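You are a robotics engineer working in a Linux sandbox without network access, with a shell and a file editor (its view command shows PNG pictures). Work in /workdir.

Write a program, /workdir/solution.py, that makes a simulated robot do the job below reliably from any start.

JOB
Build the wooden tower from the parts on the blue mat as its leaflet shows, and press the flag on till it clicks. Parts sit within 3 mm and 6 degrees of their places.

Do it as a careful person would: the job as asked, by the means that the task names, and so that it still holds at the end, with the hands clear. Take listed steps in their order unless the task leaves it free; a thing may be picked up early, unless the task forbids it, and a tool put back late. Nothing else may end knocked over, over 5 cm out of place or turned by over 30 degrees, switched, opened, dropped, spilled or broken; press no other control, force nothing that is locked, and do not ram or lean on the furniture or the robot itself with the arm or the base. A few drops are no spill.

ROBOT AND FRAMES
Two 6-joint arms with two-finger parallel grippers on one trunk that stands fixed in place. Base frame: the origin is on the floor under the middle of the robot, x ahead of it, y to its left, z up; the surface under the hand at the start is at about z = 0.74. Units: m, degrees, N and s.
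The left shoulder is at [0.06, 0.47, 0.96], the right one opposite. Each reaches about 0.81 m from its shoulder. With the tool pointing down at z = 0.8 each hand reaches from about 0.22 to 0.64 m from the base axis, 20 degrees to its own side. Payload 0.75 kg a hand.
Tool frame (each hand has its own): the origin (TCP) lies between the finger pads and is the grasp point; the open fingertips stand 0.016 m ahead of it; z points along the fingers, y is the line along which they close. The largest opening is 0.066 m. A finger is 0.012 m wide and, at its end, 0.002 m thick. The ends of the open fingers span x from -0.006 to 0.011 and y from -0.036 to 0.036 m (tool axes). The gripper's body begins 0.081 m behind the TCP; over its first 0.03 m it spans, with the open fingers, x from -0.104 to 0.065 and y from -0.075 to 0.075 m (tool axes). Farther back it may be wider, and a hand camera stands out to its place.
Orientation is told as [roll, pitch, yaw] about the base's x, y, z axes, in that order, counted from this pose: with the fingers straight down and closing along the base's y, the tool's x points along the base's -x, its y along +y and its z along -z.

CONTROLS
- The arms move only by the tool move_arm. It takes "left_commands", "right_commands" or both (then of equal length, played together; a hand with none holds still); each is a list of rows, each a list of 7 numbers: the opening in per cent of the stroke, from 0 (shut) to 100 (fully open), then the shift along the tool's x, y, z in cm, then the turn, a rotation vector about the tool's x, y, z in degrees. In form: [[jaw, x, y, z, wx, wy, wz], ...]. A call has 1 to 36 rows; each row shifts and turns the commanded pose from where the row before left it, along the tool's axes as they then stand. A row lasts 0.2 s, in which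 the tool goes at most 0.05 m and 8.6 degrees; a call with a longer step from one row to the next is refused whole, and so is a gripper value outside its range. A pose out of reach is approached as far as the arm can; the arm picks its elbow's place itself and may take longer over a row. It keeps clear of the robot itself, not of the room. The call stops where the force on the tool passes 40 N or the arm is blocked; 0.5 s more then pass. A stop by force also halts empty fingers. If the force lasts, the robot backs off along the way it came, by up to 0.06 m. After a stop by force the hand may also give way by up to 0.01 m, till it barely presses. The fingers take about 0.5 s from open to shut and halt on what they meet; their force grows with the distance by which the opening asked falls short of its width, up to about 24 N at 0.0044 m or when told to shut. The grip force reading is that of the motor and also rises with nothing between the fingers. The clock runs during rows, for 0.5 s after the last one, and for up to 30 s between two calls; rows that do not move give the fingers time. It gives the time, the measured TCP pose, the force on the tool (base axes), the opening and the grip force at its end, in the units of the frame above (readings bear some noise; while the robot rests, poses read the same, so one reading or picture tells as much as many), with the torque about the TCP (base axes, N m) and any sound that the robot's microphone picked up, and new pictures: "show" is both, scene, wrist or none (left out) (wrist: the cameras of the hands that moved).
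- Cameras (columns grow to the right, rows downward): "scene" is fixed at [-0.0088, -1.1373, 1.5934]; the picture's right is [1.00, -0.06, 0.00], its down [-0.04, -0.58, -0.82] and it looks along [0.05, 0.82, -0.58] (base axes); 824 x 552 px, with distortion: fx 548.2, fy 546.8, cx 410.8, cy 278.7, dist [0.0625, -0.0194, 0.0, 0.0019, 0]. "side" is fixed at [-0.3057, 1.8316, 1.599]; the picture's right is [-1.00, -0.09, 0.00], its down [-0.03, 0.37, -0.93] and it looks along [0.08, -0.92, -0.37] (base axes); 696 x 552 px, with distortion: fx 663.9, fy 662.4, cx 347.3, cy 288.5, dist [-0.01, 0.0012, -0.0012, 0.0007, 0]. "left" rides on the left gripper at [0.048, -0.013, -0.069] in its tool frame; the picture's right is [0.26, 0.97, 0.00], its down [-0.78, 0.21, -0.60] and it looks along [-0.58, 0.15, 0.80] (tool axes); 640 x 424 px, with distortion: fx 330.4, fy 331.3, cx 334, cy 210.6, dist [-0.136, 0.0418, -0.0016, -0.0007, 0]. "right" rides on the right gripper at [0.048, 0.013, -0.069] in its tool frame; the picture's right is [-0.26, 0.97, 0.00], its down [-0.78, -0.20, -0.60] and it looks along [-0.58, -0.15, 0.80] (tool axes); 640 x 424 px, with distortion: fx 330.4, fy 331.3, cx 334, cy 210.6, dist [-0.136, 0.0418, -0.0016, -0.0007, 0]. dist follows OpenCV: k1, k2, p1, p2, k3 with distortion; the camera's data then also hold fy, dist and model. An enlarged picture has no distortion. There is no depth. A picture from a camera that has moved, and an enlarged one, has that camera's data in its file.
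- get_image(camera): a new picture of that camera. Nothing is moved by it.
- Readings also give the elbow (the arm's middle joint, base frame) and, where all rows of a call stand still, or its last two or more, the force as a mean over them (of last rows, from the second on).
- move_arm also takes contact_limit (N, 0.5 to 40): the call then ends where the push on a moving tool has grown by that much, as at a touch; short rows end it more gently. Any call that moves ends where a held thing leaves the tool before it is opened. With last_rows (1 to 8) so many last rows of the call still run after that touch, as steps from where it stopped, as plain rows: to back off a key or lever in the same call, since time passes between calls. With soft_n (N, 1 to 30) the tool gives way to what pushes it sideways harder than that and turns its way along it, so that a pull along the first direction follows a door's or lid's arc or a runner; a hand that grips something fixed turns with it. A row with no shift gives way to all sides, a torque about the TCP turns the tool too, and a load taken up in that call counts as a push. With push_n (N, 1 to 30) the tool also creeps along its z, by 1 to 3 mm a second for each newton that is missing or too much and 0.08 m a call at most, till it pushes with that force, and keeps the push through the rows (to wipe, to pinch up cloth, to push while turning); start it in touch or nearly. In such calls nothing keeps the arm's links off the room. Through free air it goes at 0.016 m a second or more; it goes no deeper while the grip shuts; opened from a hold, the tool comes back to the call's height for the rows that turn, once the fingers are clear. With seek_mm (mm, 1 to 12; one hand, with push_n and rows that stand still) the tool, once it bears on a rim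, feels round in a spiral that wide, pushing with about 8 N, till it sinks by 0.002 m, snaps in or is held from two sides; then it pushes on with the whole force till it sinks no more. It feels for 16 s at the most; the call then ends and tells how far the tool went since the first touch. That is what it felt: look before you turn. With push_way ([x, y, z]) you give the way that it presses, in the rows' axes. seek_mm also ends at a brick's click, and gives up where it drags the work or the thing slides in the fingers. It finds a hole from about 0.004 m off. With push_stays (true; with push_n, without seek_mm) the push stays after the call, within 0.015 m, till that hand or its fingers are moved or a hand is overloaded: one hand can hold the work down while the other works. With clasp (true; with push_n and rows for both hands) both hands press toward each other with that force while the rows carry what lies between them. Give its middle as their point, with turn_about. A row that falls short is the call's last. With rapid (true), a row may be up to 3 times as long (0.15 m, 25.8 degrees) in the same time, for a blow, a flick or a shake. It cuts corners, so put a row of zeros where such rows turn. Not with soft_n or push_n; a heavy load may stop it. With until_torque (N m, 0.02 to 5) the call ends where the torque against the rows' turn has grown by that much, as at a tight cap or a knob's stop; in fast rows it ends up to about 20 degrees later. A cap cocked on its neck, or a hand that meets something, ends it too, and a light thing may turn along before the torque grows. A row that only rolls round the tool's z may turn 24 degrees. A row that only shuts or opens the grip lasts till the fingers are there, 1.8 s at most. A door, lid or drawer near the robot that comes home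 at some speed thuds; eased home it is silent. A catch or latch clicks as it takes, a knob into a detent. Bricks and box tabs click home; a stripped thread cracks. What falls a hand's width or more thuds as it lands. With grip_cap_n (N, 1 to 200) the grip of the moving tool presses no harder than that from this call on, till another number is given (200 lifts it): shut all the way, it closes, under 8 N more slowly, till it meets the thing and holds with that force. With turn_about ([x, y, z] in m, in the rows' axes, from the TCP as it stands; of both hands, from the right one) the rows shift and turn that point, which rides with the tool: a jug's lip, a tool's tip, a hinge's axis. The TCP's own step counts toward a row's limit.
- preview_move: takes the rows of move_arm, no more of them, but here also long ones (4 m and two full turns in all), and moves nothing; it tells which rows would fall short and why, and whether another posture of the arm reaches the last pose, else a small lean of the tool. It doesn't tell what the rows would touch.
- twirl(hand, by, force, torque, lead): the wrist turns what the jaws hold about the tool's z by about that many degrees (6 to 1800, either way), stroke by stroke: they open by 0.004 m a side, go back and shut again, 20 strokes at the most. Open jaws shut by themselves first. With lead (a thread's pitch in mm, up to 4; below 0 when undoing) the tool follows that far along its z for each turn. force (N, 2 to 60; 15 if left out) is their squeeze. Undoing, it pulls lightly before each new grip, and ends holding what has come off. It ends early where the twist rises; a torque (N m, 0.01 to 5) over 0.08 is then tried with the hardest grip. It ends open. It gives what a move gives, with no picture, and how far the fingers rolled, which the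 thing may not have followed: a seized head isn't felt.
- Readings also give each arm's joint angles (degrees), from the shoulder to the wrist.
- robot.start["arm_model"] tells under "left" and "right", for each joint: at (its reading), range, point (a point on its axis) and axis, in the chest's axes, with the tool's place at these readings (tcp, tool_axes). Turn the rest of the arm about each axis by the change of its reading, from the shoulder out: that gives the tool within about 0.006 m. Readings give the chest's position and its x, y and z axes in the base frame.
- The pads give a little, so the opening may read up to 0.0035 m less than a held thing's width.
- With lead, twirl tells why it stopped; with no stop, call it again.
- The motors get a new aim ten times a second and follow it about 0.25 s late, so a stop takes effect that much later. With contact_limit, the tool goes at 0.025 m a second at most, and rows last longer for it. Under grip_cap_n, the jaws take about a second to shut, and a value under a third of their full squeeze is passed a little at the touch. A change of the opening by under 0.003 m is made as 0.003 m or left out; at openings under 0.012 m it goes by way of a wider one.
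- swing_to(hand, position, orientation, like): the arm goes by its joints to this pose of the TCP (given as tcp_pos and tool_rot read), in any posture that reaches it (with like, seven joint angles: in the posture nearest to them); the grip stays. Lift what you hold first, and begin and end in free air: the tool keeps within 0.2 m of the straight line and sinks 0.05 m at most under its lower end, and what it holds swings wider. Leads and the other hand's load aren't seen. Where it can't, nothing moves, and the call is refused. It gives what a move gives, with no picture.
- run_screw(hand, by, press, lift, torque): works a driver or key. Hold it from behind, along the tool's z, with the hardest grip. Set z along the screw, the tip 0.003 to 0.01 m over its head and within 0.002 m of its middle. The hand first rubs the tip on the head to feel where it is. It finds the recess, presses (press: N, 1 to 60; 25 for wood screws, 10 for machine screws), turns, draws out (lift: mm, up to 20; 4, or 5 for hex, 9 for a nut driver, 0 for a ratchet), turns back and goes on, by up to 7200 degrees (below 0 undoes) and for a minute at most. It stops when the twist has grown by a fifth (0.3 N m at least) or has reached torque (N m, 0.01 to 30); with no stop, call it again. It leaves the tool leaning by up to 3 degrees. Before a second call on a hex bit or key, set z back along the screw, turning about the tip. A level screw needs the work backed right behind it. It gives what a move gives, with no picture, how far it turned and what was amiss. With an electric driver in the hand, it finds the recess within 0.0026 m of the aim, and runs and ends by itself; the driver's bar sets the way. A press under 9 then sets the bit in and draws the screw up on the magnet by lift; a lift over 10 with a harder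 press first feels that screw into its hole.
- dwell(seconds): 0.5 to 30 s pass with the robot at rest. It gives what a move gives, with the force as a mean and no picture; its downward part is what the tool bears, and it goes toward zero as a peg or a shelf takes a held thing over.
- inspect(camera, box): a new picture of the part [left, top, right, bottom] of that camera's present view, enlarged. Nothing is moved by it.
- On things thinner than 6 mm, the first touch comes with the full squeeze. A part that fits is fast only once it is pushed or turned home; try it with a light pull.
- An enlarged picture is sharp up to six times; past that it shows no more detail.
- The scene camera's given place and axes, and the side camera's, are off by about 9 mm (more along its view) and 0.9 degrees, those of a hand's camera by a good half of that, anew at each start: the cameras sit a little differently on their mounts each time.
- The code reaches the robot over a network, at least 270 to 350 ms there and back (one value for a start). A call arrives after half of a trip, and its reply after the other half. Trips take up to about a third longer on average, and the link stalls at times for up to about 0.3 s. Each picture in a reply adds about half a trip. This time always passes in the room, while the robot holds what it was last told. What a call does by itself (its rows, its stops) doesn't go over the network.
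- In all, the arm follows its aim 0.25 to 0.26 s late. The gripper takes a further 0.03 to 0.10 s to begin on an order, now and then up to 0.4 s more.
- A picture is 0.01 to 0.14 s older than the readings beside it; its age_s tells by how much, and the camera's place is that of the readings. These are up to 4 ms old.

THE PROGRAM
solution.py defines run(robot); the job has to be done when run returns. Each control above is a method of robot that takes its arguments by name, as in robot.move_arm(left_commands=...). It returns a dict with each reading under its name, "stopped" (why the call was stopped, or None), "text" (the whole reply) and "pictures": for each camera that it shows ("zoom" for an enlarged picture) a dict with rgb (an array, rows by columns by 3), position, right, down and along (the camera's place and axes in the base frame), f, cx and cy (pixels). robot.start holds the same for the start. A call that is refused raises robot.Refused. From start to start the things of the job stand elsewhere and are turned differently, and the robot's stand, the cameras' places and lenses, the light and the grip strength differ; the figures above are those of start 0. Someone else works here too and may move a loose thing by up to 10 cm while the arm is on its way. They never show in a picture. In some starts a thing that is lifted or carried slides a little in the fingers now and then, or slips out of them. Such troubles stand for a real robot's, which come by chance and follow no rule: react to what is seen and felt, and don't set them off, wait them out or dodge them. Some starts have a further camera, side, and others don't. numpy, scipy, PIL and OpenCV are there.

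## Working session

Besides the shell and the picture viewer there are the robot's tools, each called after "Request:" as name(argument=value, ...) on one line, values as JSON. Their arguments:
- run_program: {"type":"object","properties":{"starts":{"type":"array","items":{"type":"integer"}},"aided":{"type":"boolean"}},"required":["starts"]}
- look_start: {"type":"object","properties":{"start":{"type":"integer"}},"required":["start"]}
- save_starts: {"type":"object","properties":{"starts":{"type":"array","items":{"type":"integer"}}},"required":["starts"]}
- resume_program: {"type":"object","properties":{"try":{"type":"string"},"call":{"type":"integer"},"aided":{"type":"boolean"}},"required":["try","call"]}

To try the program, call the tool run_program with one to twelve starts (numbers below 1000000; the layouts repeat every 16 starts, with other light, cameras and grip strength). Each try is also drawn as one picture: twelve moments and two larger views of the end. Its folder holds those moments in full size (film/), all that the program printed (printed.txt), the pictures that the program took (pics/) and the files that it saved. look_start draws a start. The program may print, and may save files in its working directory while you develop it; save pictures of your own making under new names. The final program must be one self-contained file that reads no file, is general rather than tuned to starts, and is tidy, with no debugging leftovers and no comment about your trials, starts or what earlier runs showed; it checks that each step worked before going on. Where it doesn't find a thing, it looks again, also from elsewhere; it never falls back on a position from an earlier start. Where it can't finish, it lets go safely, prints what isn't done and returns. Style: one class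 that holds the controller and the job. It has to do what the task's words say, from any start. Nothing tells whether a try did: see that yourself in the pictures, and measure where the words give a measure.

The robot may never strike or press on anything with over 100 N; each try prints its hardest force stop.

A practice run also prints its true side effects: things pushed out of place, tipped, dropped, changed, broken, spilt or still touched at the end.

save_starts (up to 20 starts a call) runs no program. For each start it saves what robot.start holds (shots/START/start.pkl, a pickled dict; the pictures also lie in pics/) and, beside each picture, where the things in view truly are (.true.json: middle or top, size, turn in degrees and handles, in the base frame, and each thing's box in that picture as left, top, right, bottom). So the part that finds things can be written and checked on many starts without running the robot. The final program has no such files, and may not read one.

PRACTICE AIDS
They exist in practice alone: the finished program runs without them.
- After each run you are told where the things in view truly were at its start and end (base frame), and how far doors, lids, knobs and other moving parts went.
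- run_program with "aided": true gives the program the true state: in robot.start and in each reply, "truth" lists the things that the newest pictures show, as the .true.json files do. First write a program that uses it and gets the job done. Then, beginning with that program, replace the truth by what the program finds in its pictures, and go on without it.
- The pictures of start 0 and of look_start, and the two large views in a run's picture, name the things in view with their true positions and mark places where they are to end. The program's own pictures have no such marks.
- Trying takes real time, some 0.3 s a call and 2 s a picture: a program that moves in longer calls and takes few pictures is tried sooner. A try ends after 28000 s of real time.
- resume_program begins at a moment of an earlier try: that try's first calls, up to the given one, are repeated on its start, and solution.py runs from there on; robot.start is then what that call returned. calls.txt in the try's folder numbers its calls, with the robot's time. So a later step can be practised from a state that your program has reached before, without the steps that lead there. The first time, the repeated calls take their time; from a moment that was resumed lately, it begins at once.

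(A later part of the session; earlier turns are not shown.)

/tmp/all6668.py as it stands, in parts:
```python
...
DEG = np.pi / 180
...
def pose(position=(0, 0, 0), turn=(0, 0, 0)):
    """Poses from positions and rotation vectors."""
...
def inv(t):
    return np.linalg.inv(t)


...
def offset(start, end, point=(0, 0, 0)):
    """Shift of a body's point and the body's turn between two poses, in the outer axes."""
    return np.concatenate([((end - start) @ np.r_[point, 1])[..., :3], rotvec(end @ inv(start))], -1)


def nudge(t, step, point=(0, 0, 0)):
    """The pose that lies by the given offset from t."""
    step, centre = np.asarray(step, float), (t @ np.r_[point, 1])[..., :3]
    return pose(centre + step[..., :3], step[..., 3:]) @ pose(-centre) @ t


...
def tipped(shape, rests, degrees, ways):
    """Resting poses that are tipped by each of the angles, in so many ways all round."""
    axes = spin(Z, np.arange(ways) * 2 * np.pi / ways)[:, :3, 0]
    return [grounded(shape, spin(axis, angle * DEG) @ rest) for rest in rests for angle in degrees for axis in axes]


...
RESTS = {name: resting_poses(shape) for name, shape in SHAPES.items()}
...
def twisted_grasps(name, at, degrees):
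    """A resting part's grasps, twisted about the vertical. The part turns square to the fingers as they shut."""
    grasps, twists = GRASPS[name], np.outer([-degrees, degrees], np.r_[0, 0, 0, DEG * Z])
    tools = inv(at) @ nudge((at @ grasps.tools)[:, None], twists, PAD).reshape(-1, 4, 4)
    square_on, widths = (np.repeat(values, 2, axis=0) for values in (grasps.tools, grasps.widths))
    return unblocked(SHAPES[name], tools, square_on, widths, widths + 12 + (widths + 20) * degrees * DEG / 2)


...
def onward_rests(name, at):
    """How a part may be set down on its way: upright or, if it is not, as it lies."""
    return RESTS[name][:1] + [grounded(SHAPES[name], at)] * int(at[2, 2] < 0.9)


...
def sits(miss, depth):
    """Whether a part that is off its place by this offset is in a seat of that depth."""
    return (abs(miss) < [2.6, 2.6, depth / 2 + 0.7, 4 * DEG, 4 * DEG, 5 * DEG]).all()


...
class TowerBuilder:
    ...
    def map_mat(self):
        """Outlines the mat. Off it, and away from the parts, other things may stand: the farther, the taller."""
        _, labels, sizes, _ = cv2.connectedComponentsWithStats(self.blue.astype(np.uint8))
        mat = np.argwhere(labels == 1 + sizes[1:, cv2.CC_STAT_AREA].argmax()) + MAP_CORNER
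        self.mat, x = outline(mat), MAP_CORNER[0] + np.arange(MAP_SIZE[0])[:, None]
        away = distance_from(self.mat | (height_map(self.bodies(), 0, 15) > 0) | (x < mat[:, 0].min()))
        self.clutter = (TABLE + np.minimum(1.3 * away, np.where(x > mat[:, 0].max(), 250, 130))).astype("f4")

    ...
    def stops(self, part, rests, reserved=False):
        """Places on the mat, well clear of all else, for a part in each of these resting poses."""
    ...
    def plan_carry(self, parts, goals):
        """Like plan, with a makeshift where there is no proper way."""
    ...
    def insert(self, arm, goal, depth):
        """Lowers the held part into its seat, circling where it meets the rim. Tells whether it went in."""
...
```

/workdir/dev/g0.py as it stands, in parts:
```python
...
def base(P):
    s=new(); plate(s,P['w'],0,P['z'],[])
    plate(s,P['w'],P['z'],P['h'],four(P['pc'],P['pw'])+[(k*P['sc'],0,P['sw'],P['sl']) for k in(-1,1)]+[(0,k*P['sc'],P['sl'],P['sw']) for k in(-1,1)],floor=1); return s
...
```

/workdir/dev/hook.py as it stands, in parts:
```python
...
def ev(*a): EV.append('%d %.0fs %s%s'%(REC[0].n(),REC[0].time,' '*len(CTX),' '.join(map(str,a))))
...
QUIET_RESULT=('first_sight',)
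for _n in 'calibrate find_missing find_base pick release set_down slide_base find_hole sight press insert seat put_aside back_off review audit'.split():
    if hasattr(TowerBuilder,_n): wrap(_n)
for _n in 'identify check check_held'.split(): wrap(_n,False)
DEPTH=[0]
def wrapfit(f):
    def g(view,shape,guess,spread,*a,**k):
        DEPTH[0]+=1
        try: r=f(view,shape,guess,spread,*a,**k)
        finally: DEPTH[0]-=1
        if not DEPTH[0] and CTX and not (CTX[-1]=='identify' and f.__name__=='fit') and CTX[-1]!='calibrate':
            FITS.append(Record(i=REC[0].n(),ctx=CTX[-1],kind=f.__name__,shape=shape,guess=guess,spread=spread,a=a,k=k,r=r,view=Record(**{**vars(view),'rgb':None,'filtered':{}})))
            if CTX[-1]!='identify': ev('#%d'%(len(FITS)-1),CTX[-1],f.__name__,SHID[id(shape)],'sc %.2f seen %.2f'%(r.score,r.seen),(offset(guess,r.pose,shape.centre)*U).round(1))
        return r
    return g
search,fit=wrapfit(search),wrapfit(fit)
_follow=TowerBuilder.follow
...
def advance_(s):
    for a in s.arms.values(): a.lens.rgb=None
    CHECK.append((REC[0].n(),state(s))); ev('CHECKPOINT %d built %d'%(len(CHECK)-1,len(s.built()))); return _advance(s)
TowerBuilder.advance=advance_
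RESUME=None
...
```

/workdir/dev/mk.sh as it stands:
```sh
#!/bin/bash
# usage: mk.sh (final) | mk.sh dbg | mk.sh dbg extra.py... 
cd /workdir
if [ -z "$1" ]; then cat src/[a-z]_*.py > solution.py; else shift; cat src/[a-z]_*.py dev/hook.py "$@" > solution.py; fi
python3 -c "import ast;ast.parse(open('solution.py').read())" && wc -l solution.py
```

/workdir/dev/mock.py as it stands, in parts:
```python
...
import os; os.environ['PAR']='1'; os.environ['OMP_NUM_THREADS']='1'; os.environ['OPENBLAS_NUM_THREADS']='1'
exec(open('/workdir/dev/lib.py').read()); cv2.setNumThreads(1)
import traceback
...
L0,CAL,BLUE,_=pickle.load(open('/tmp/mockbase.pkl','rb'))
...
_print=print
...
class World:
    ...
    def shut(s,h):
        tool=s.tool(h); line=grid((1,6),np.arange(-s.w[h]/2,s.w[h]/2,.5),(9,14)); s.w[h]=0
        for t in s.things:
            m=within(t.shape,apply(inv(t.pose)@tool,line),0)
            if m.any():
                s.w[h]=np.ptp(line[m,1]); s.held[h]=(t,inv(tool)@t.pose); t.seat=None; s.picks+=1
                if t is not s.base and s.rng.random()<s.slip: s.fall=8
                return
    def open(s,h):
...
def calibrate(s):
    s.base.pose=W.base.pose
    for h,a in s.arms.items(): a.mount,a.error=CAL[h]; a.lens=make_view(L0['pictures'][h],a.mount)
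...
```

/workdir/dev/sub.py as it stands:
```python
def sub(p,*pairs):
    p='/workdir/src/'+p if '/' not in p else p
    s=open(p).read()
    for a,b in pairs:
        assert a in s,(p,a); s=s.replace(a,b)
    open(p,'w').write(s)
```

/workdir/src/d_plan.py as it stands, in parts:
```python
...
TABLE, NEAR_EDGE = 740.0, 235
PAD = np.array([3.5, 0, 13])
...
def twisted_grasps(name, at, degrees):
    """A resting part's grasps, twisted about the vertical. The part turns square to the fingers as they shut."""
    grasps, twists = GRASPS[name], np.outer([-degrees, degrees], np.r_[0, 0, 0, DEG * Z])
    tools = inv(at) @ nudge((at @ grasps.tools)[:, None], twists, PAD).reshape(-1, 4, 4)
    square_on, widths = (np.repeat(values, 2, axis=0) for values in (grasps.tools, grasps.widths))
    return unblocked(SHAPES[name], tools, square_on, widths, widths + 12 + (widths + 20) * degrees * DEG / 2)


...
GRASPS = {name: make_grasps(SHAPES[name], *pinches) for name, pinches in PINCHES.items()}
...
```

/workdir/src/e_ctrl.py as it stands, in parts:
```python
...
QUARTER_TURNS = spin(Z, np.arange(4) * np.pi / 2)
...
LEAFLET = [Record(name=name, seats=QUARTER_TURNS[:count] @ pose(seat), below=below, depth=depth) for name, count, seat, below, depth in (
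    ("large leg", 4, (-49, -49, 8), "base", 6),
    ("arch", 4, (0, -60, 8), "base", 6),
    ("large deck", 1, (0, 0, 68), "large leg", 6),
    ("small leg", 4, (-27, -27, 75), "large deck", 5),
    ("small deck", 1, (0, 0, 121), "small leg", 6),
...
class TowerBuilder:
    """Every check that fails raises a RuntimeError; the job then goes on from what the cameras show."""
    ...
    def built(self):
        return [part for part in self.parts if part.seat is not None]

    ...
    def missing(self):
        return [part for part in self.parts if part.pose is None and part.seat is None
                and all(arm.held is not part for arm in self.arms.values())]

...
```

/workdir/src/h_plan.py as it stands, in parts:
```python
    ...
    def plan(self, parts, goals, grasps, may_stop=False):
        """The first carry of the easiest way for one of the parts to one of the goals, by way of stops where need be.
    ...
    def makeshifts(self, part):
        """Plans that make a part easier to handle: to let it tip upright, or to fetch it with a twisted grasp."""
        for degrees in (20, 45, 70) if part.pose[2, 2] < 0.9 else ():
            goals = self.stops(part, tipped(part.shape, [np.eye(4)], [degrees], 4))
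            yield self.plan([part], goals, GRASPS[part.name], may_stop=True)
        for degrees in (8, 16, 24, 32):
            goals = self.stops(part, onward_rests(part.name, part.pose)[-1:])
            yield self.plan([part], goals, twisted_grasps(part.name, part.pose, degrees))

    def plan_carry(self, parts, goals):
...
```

```bash
cd /workdir; cat /tmp/mock_100.txt | cut -c1-170; grep -B6 -A4 HIT /tmp/mock_102.txt | cut -c1-170; tail -5 /tmp/mock_105.txt
```

```text
pick right arch [302. -33. 740.] up [-0.  0.  1.] tilt 0 effort 0.5   t6
pick right wide shaft [418. -73. 740.] up [0. 0. 1.] tilt 0 effort 0.6   t9
pick right cabin [359. -50. 740.] up [-0. -0.  1.] tilt 0 effort 0.6   t11
pick right base [572. -33. 740.] up [0. 0. 1.] tilt 10 effort 1.4   t12
pick left large leg [421. 315. 740.] up [-0. -0.  1.] tilt 18 effort 1.2   t12
pick left large leg [408. 129. 740.] up [ 0. -0.  1.] tilt 18 effort 1.3   t14
  [world] slip large leg
  [world] large leg lies at [461. 132.] up [ 0.9  0.  -0.4]
Setback: the large leg has slipped out
pick left large leg [330. 112. 740.] up [-0.  0.  1.] tilt 18 effort 1.4   t15
pick right large leg [ 611. -249.  740.] up [-0.  0.  1.] tilt 21 effort 1.8   t16
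  [world] slip large leg
  [world] large leg lies at [ 660. -261.] up [ 0.9  0.  -0.4]
Setback: the large leg has slipped out
pick left large leg [458. 164. 761.] up [ 0.9 -0.  -0.4] tilt 10 effort 11.4  ->stop [372. 138.] up -0.4 t35
pick left large leg [372. 138. 761.] up [ 0.9 -0.  -0.4] tilt 43 effort 5.5  ->stop [283. 135.] up 0.9 t44
  [world] large leg lies at [292. 132.] up [0. 0. 1.]
!! HIT large leg by finger let_go<release<set_down<build_on call 124
!! HIT large leg by finger follow<stroke<let_go<release call 125
Setback: the large leg is not where it was
pick left large leg [290. 125. 740.] up [ 0. -0.  1.] tilt 18 effort 1.4   t46
Stopped: there is no way to carry the large leg
Not in the tower: large leg, arch, arch, arch, arch, large deck, small leg, small leg, small leg, small leg, small deck, wide shaft, middle shaft, narrow shaft, cabin, do
pick right small leg [ 286. -251.  740.] up [-0.  0.  1.] tilt 15 effort 3.0   t121
  [world] slip small leg
  [world] small leg lies at [ 287. -223.] up [ 0.   0.9 -0.3]
Setback: the small leg has slipped out
pick right small leg [ 311. -233.  754.] up [-0.   0.9 -0.3] tilt 44 effort 5.0  ->stop [ 333. -250.] up 0.9 t132
  [world] small leg lies at [ 340. -258.] up [0. 0. 1.]
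!! HIT small leg by finger let_go<release<set_down<build_on call 434
!! HIT small leg by finger follow<stroke<let_go<release call 435
Setback: the small leg is not where it was
pick right small leg [ 338. -261.  740.] up [ 0. -0.  1.] tilt 15 effort 3.0   t134
pick left small deck [570. 173. 740.] up [-0.  0.  1.] tilt 10 effort 1.0   t137
pick right wide shaft [ 606. -155.  740.] up [-0. -0.  1.] tilt 20 effort 1.7   t139tail: cannot open '/tmp/mock_105.txt' for reading: No such file or directory
```

```bash
cd /workdir; cat > /tmp/a.py <<'E'
import sys; sys.path.insert(0,'/workdir/dev')
from sub import sub
sub('/workdir/dev/hook.py',
("'calibrate find_missing find_base pick release set_down slide_base find_hole sight press insert seat put_aside back_off review audit'","'calibrate find_missing find_base pick release set_down slide_base find_hole sight press insert seat put_aside audit leave_seated move_away anchor'"),
("'identify check check_held'","'identify check check_held review examine find_faults'"),
("not (CTX[-1]=='identify' and f.__name__=='fit')","not (CTX[-1] in('identify','review') and f.__name__=='fit')"),
("if CTX[-1]!='identify': ev(","if CTX[-1]!='identify' and (CTX[-1]!='examine' or f.__name__!='refit' or r.seen>.25 and (r.score<.6 or not sits(1.5*offset(guess,r.pose),5))): ev("),
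("search,fit=wrapfit(search),wrapfit(fit)","search,fit,refit=wrapfit(search),wrapfit(fit),wrapfit(refit)"),
("    for a in s.arms.values(): a.lens.rgb=None\n","    for a in s.arms.values():\n        if hasattr(a,'lens'): a.lens.rgb=None\n"),
("ev('CHECKPOINT %d built %d'%(len(CHECK)-1,len(s.built())))","ev('CHECKPOINT %d built %d missing %s'%(len(CHECK)-1,len(s.built()),[p.name for p in s.missing()] if s.mat is not None else ''))"),
)
E
python3 /tmp/a.py; cat dev/resume.py; cat dev/ev.sh; cat dev/show.py; sed -n 40,80p dev/lib.py | cut -c1-200; V=1 timeout 300 python3 dev/mock.py 105 106 0.25 0 | cut -c1-150 | tail -20
```

```text
# resume.py RUN CHECKPOINT [extra.py] : builds solution.py for resume_program
exec(open('/workdir/dev/lib.py').read())
R=Run(sys.argv[1]); n,st=R.check[int(sys.argv[2])]
src=R
if R.first: pics=pickle.loads(base64.b64decode([l for l in open(R.dir+'/solution.py') if l.startswith("RESUME='")][0].split("'")[1]))[2]
else: pics={h:{**p,'rgb':np.zeros((424,640,0),'u1')} for h,p in R.L[0][2]['pictures'].items() if h in HANDS}
open('/tmp/resume.py','w').write("\nRESUME='%s'\n"%base64.b64encode(pickle.dumps((n,st,pics))).decode())
os.system('/workdir/dev/mk.sh dbg /tmp/resume.py '+' '.join(sys.argv[3:])); print('try',os.path.basename(R.dir),'call',n)
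#!/bin/bash
# ev.sh DIR FROM TO
awk -v a=$2 -v b=$3 '$1>=a && $1<=b' /workdir/runs/$1/ev.txt | sed -E 's/\[ +/[/g; s/ +/ /g; s/\. /.0 /g; s/\.\]/.0]/g; s/ [0-9]+s / /' | cut -c1-140
# show.py RUN COLS W ids...   (N = fit overlay, rN = raw picture of fit N, cN = picture of call N)
exec(open('/workdir/dev/lib.py').read())
R=Run(sys.argv[1])
mont([R.pic(int(a[1:]))['rgb'] if a[0]=='c' else R.view(int(a[1:])).rgb.clip(0,255).astype('u1') if a[0]=='r' else R.show(int(a)) for a in sys.argv[4:]],int(sys.argv[2]),int(sys.argv[3]))
    def view(s,k):
        f=s.fits[k]; v=Record(**vars(f.view)); v.filtered={}; v.rgb=make_view(s.pic(f.i),np.eye(4)).rgb; return v
    def parts(s,k):
        f=s.fits[k]; names=['cover','attached','tries'] if f.kind=='search' else ['widths','start','cover','attached']
        kw={**dict(zip(names,f.a)),**f.k}; return f,kw
    def show(s,k,z=1,at=None):
        f,kw=s.parts(k); v=s.view(k); at=f.r.pose if at is None else at
        im=draw(v,[(f.shape,at)]+[(sh,at@t) for sh,t in kw.get('attached',())],k=z,cover=v.cover+list(kw.get('cover',())))
        cv2.putText(im,'#%d c%d %s %.2f'%(k,f.i,f.ctx,f.r.score),(5,20),0,.6,(255,255,0),2); return im
    def builder(s,k):
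        b=TowerBuilder.__new__(TowerBuilder); vars(b).update(loads(zlib.decompress(s.check[k][1]))); b.robot=Dummy(s.L); return b
def shots(L):
    out=[]; last=None
    for i,(n,kw,r) in enumerate(L):
        if 'left_tcp_pos' in r: last=r
        if n in('get_image','inspect') and kw['camera'] in HANDS:
            h=kw['camera']; out.append(Record(i=i,hand=h,q=read_joints(last,h),opening=last[h+'_width']*1000,pic=list(r['pictures'].values())[0],r=last))
    return out
class Halt(Exception): pass
class Replay:
    class Refused(Exception): pass
    def __init__(s,L,stop=10**9): s.L=L; s.start=L[0][2]; s.i=0; s.stop=stop
    def __getattr__(s,name):
        def call(**kw):
            s.i+=1
            if s.i>=s.stop: raise Halt
            assert s.L[s.i][0]==name,(s.i,name,s.L[s.i][0]); return s.L[s.i][2]
        return call
def calibrated(run):
    L=load(run); b=TowerBuilder(Replay(L))
    for a in b.arms.values(): b.anchor(a); a.parked=False
    b.calibrate(); return b,L
def scatter(x,y,c=None,xl=None,yl=None,title='',W=440,H=330,size=None):
    x,y=np.asarray(x,float),np.asarray(y,float); xl=xl or (x.min(),x.max()); yl=yl or (y.min(),y.max()); im=np.full((H,W,3),255,'u1')
    f=lambda a,b:(int((a-xl[0])/(xl[1]-xl[0])*(W-1)),int((yl[1]-b)/(yl[1]-yl[0])*(H-1)))
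    def ticks(l):
        s=10**np.floor(np.log10((l[1]-l[0])/3)); s*=[1,2,5][int(((l[1]-l[0])/s>8))+int((l[1]-l[0])/s>16)]; return np.arange(np.ceil(l[0]/s),l[1]/s)*s
    for t in ticks(xl): cv2.line(im,f(t,yl[0]),f(t,yl[1]),(215,)*3); cv2.putText(im,'%g'%round(t,3),(f(t,0)[0],H-4),0,.35,(0,0,0))
    for t in ticks(yl): cv2.line(im,f(xl[0],t),f(xl[1],t),(215,)*3); cv2.putText(im,'%g'%round(t,3),(2,f(0,t)[1]),0,.35,(0,0,0))
    for k,(a,b) in enumerate(zip(x,y)): cv2.circle(im,f(a,b),2 if size is None else int(size[k]),[(0,0,220),(220,0,0),(0,150,0),(0,0,0)][int(c[k]) if c is not None else 0],-1)
    cv2.putText(im,title,(40,14),0,.45,(0,0,0)); return im
pick left arch [540. 265. 740.] up [-0.  0.  1.] tilt 0 effort 1.7   t66
pick right arch [ 290. -110.  740.] up [-0.  0.  1.] tilt 10 effort 2.5   t67
pick left large deck [369. 333. 740.] up [ 0. -0.  1.] tilt 0 effort 0.6   t69
  [world] slip large deck
  [world] large deck lies at [383. 283.] up [-0.  0. -1.]
Setback: the large deck has slipped out
pick left large deck [383. 283. 752.] up [-0.  0. -1.] tilt 10 effort 1.0 twist ->stop [530.  90.] up -1.0 t100
Setback: the large deck is not where it was
pick left large deck [528.  94. 752.] up [ 0.  0. -1.] tilt 10 effort 1.3 twist ->stop [530.  90.] up -1.0 t132
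Setback: the large deck is not where it was
pick left large deck [529.  94. 752.] up [ 0.  0. -1.] tilt 10 effort 1.3 twist ->stop [530.  90.] up -1.0 t163
Setback: the large deck is not where it was
pick left large deck [528.  94. 752.] up [-0.  0. -1.] tilt 10 effort 1.3 twist ->stop [530.  90.] up -1.0 t194
Setback: the large deck is not where it was
pick left large deck [529.  95. 752.] up [ 0. -0. -1.] tilt 10 effort 1.3 twist ->stop [530.  90.] up -1.0 t224
Setback: the large deck is not where it was
pick left large deck [529.  94. 752.] up [ 0. -0. -1.] tilt 10 effort 1.3 twist ->stop [530.  90.] up -1.0 t254
Setback: the large deck is not where it was
pick left large deck [528.  94. 752.] up [ 0. -0. -1.] tilt 10 effort 1.3 twist ->stop [530.  90.] up -1.0 t285
Setback: the large deck is not where it was
```

```bash
cd /workdir; cat > /tmp/a.py <<'E'
import sys; sys.path.insert(0,'/workdir/dev')
from sub import sub
sub('d_plan.py',('''    """A resting part's grasps, twisted about the vertical. The part turns square to the fingers as they shut."""
    grasps, twists = GRASPS[name], np.outer([-degrees, degrees], np.r_[0, 0, 0, DEG * Z])
    tools = inv(at) @ nudge((at @ grasps.tools)[:, None], twists, PAD).reshape(-1, 4, 4)
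    square_on, widths = (np.repeat(values, 2, axis=0) for values in (grasps.tools, grasps.widths))
''','''    """A resting part's grasps, twisted in six ways. The part turns square to the fingers as they shut."""
    grasps, axes = GRASPS[name], np.array([X, Y, Z, -X, -Y, -Z])
    twists = degrees * np.c_[np.outer(axes[:, 2] == 0, Z / 6), DEG * axes]
    tools = inv(at) @ nudge((at @ grasps.tools)[:, None], twists, PAD).reshape(-1, 4, 4)
    square_on, widths = (np.repeat(values, len(axes), axis=0) for values in (grasps.tools, grasps.widths))
'''))
E
python3 /tmp/a.py
cat > dev/cover.py <<'E'
# which rests of each part can be righted
import sys; sys.argv=['x']; __name__='m'
exec(open('/workdir/dev/mock.py').read())
T0=0; W=World(1,0,0); b=TowerBuilder(W); b.calibrate(); b.blue=BLUE; b.map_mat(); b.base.pose=pose([385,20,TABLE])
for st in LEAFLET:
    part=next(p for p in b.parts if p.name==st.name)
    for k,rest in enumerate(RESTS[st.name]):
        if k==0: continue
        t=time.time(); part.pose=pose([400,220,TABLE],.4*Z)@rest
        up=b.stops(part,RESTS[st.name][:1]) if st.name!='flag' else (b.base.pose@st.seats@QUARTER_TURNS)
        try: p=b.plan_carry([part],up); r='effort %.1f last %s goal up %.2f twist %s'%(p.effort,p.last,p.goal[2,2],not np.allclose(p.grasp,p.square_on))
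        except LookupError: r='NONE'
        _print(st.name,k,rest[2,:3].round(2),r,'%.0fs'%(time.time()-t),flush=True)
    part.pose=None
E
timeout 570 python3 dev/cover.py
```

```text
large leg 1 [ 0.    0.91 -0.4 ] effort 13.1 last False goal up 0.94 twist False 23s
large leg 2 [ 0.91  0.   -0.4 ] effort 14.3 last False goal up 0.94 twist False 22s
large leg 3 [ 0.   -0.99  0.17] effort 13.5 last True goal up 1.00 twist False 6s
large leg 4 [-0.99  0.    0.17] effort 14.1 last True goal up 1.00 twist False 2s
arch 1 [ 0. -1.  0.] effort 16.2 last True goal up 1.00 twist False 8s
arch 2 [-0.16  0.   -0.99] effort 7.3 last False goal up -0.99 twist True 88s
large deck 1 [-0.  0. -1.] effort 8.9 last False goal up -1.00 twist True 42s
small leg 1 [ 0.    0.94 -0.34] effort 12.9 last False goal up 0.94 twist False 19s
small leg 2 [ 0.94  0.   -0.34] effort 11.7 last False goal up 0.71 twist False 25s
small leg 3 [-0.99  0.    0.13] effort 14.0 last True goal up 1.00 twist False 2s
small leg 4 [ 0.   -0.99  0.13] effort 13.7 last True goal up 1.00 twist False 5s
small deck 1 [-0.  0. -1.] effort 11.3 last False goal up -1.00 twist True 54s
small deck 2 [-1.  0.  0.] effort 14.4 last True goal up 1.00 twist False 6s
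wide shaft 1 [-0.99  0.   -0.13] effort 15.8 last True goal up 1.00 twist False 7s
wide shaft 2 [-0.  0. -1.] effort 8.2 last False goal up -1.00 twist True 64s
middle shaft 1 [ 0.    0.99 -0.1 ] effort 13.5 last True goal up 1.00 twist False 6s
middle shaft 2 [-0.  0. -1.] effort 7.1 last False goal up -1.00 twist True 63s
narrow shaft 1 [ 0.    1.   -0.07] effort 13.5 last True goal up 1.00 twist False 6s
narrow shaft 2 [-0.  0. -1.] effort 7.0 last False goal up -1.00 twist True 68s
```

```bash
cd /workdir; cat > /tmp/a.py <<'E'
import sys; sys.path.insert(0,'/workdir/dev')
from sub import sub
sub('h_plan.py',('''        """Plans that make a part easier to handle: to let it tip upright, or to fetch it with a twisted grasp."""
        for degrees in (20, 45, 70) if part.pose[2, 2] < 0.9 else ():
            goals = self.stops(part, tipped(part.shape, [np.eye(4)], [degrees], 4))
            yield self.plan([part], goals, GRASPS[part.name], may_stop=True)
        for degrees in (8, 16, 24, 32):
            goals = self.stops(part, onward_rests(part.name, part.pose)[-1:])
            yield self.plan([part], goals, twisted_grasps(part.name, part.pose, degrees))
''','''        """Plans that help on: to let a part tip upright, to lay it on its side, or to fetch it with a twisted grasp."""
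        up, grasps = part.pose[2, 2], GRASPS[part.name]
        choices = [tipped(part.shape, [np.eye(4)], [degrees], 4) for degrees in (20, 45, 70) if up < 0.9]
        for rests in [[rest] for rest in RESTS[part.name] if up < -0.9 and abs(rest[2, 2]) < 0.5] + choices:
            yield self.plan([part], self.stops(part, rests), grasps, may_stop=True)
        goals = self.stops(part, onward_rests(part.name, part.pose)[-1:])
        if self.plan([part], goals, grasps) is None:
            for degrees in (8, 16, 24, 32):
                yield self.plan([part], goals, twisted_grasps(part.name, part.pose, degrees))
'''))
E
python3 /tmp/a.py
cat dev/smoke.py | head -40; dev/mk.sh dbg
```

```text
# smoke.py RUN CHECKPOINT: mock robot, vision stubbed; catches coding errors only
exec(open('/workdir/dev/lib.py').read())
R=Run(sys.argv[1]); b0=R.builder(int(sys.argv[2])); L0=R.L[0][2]
for p in L0['pictures'].values(): p['rgb']=cv2.imdecode(p['rgb'],1)
class Mock:
    class Refused(Exception): pass
    start=L0; n=0
    def __init__(s): s.T={h:forward(h,a.aim) for h,a in b0.arms.items()}; s.w={h:66. for h in HANDS}
    def reading(s):
        r=dict(stopped=None,text='',pictures={})
        for h in HANDS:
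            q=backward(h,s.T[h]); q=q-sag(h,q)-b.arms[h].bias; t=forward(h,q)
            r.update({h+'_tcp_pos':t[:3,3]/1e3,h+'_tool_rot':Rotation.from_matrix((t@POINTING_DOWN)[:3,:3]).as_euler('xyz',degrees=True),h+'_joint angles':np.insert(q*JOINT_SIGN[h]/DEG,2,0),h+'_width':s.w[h]/1e3,h+'_wrist_force':[0,0,0]})
        return r
    def move_arm(s,**k):
        s.n+=1
        for h in HANDS:
            for row in k.get(h+'_commands',[]):
                assert np.linalg.norm(row[1:4])<5 and np.linalg.norm(row[4:])<8.6 and 0<=row[0]<=100
                s.T[h]=s.T[h]@pose(np.array(row[1:4])*10,np.array(row[4:])*DEG); s.w[h]=row[0]*.661 if row[0] else W[0]
        r=s.reading()
        if sys._getframe(2).f_code.co_name=='press': r['heard']='snap'
        return r
    def inspect(s,camera,box): return {'pictures':{'zoom':{k:v for k,v in L0['pictures'][camera].items() if k!='dist'}}}
    def get_image(s,camera): return {'pictures':L0['pictures']}
def search(view,shape,guess,*a,**k): return Record(pose=guess,score=.8,seen=.8)
fit=search; W=[0]; _pick=TowerBuilder.pick
def pick(s,p): W[0]=p.width; print(p.part.name,end=', ',flush=True); _pick(s,p)
TowerBuilder.pick=pick; TowerBuilder.prepare=lambda s:0
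m=Mock(); b=TowerBuilder(m); old={id(p):p for p in b0.parts}
for k,v in vars(b0).items():
    if k!='robot' and k not in('parts','arms','base'): setattr(b,k,v)
for x,y in zip([b.base,*b.parts,*b.arms.values()],[b0.base,*b0.parts,*b0.arms.values()]): vars(x).update(vars(y))
for a in b.arms.values(): a.friction*=0
b.work(); print(m.n)
1766 solution.py
```

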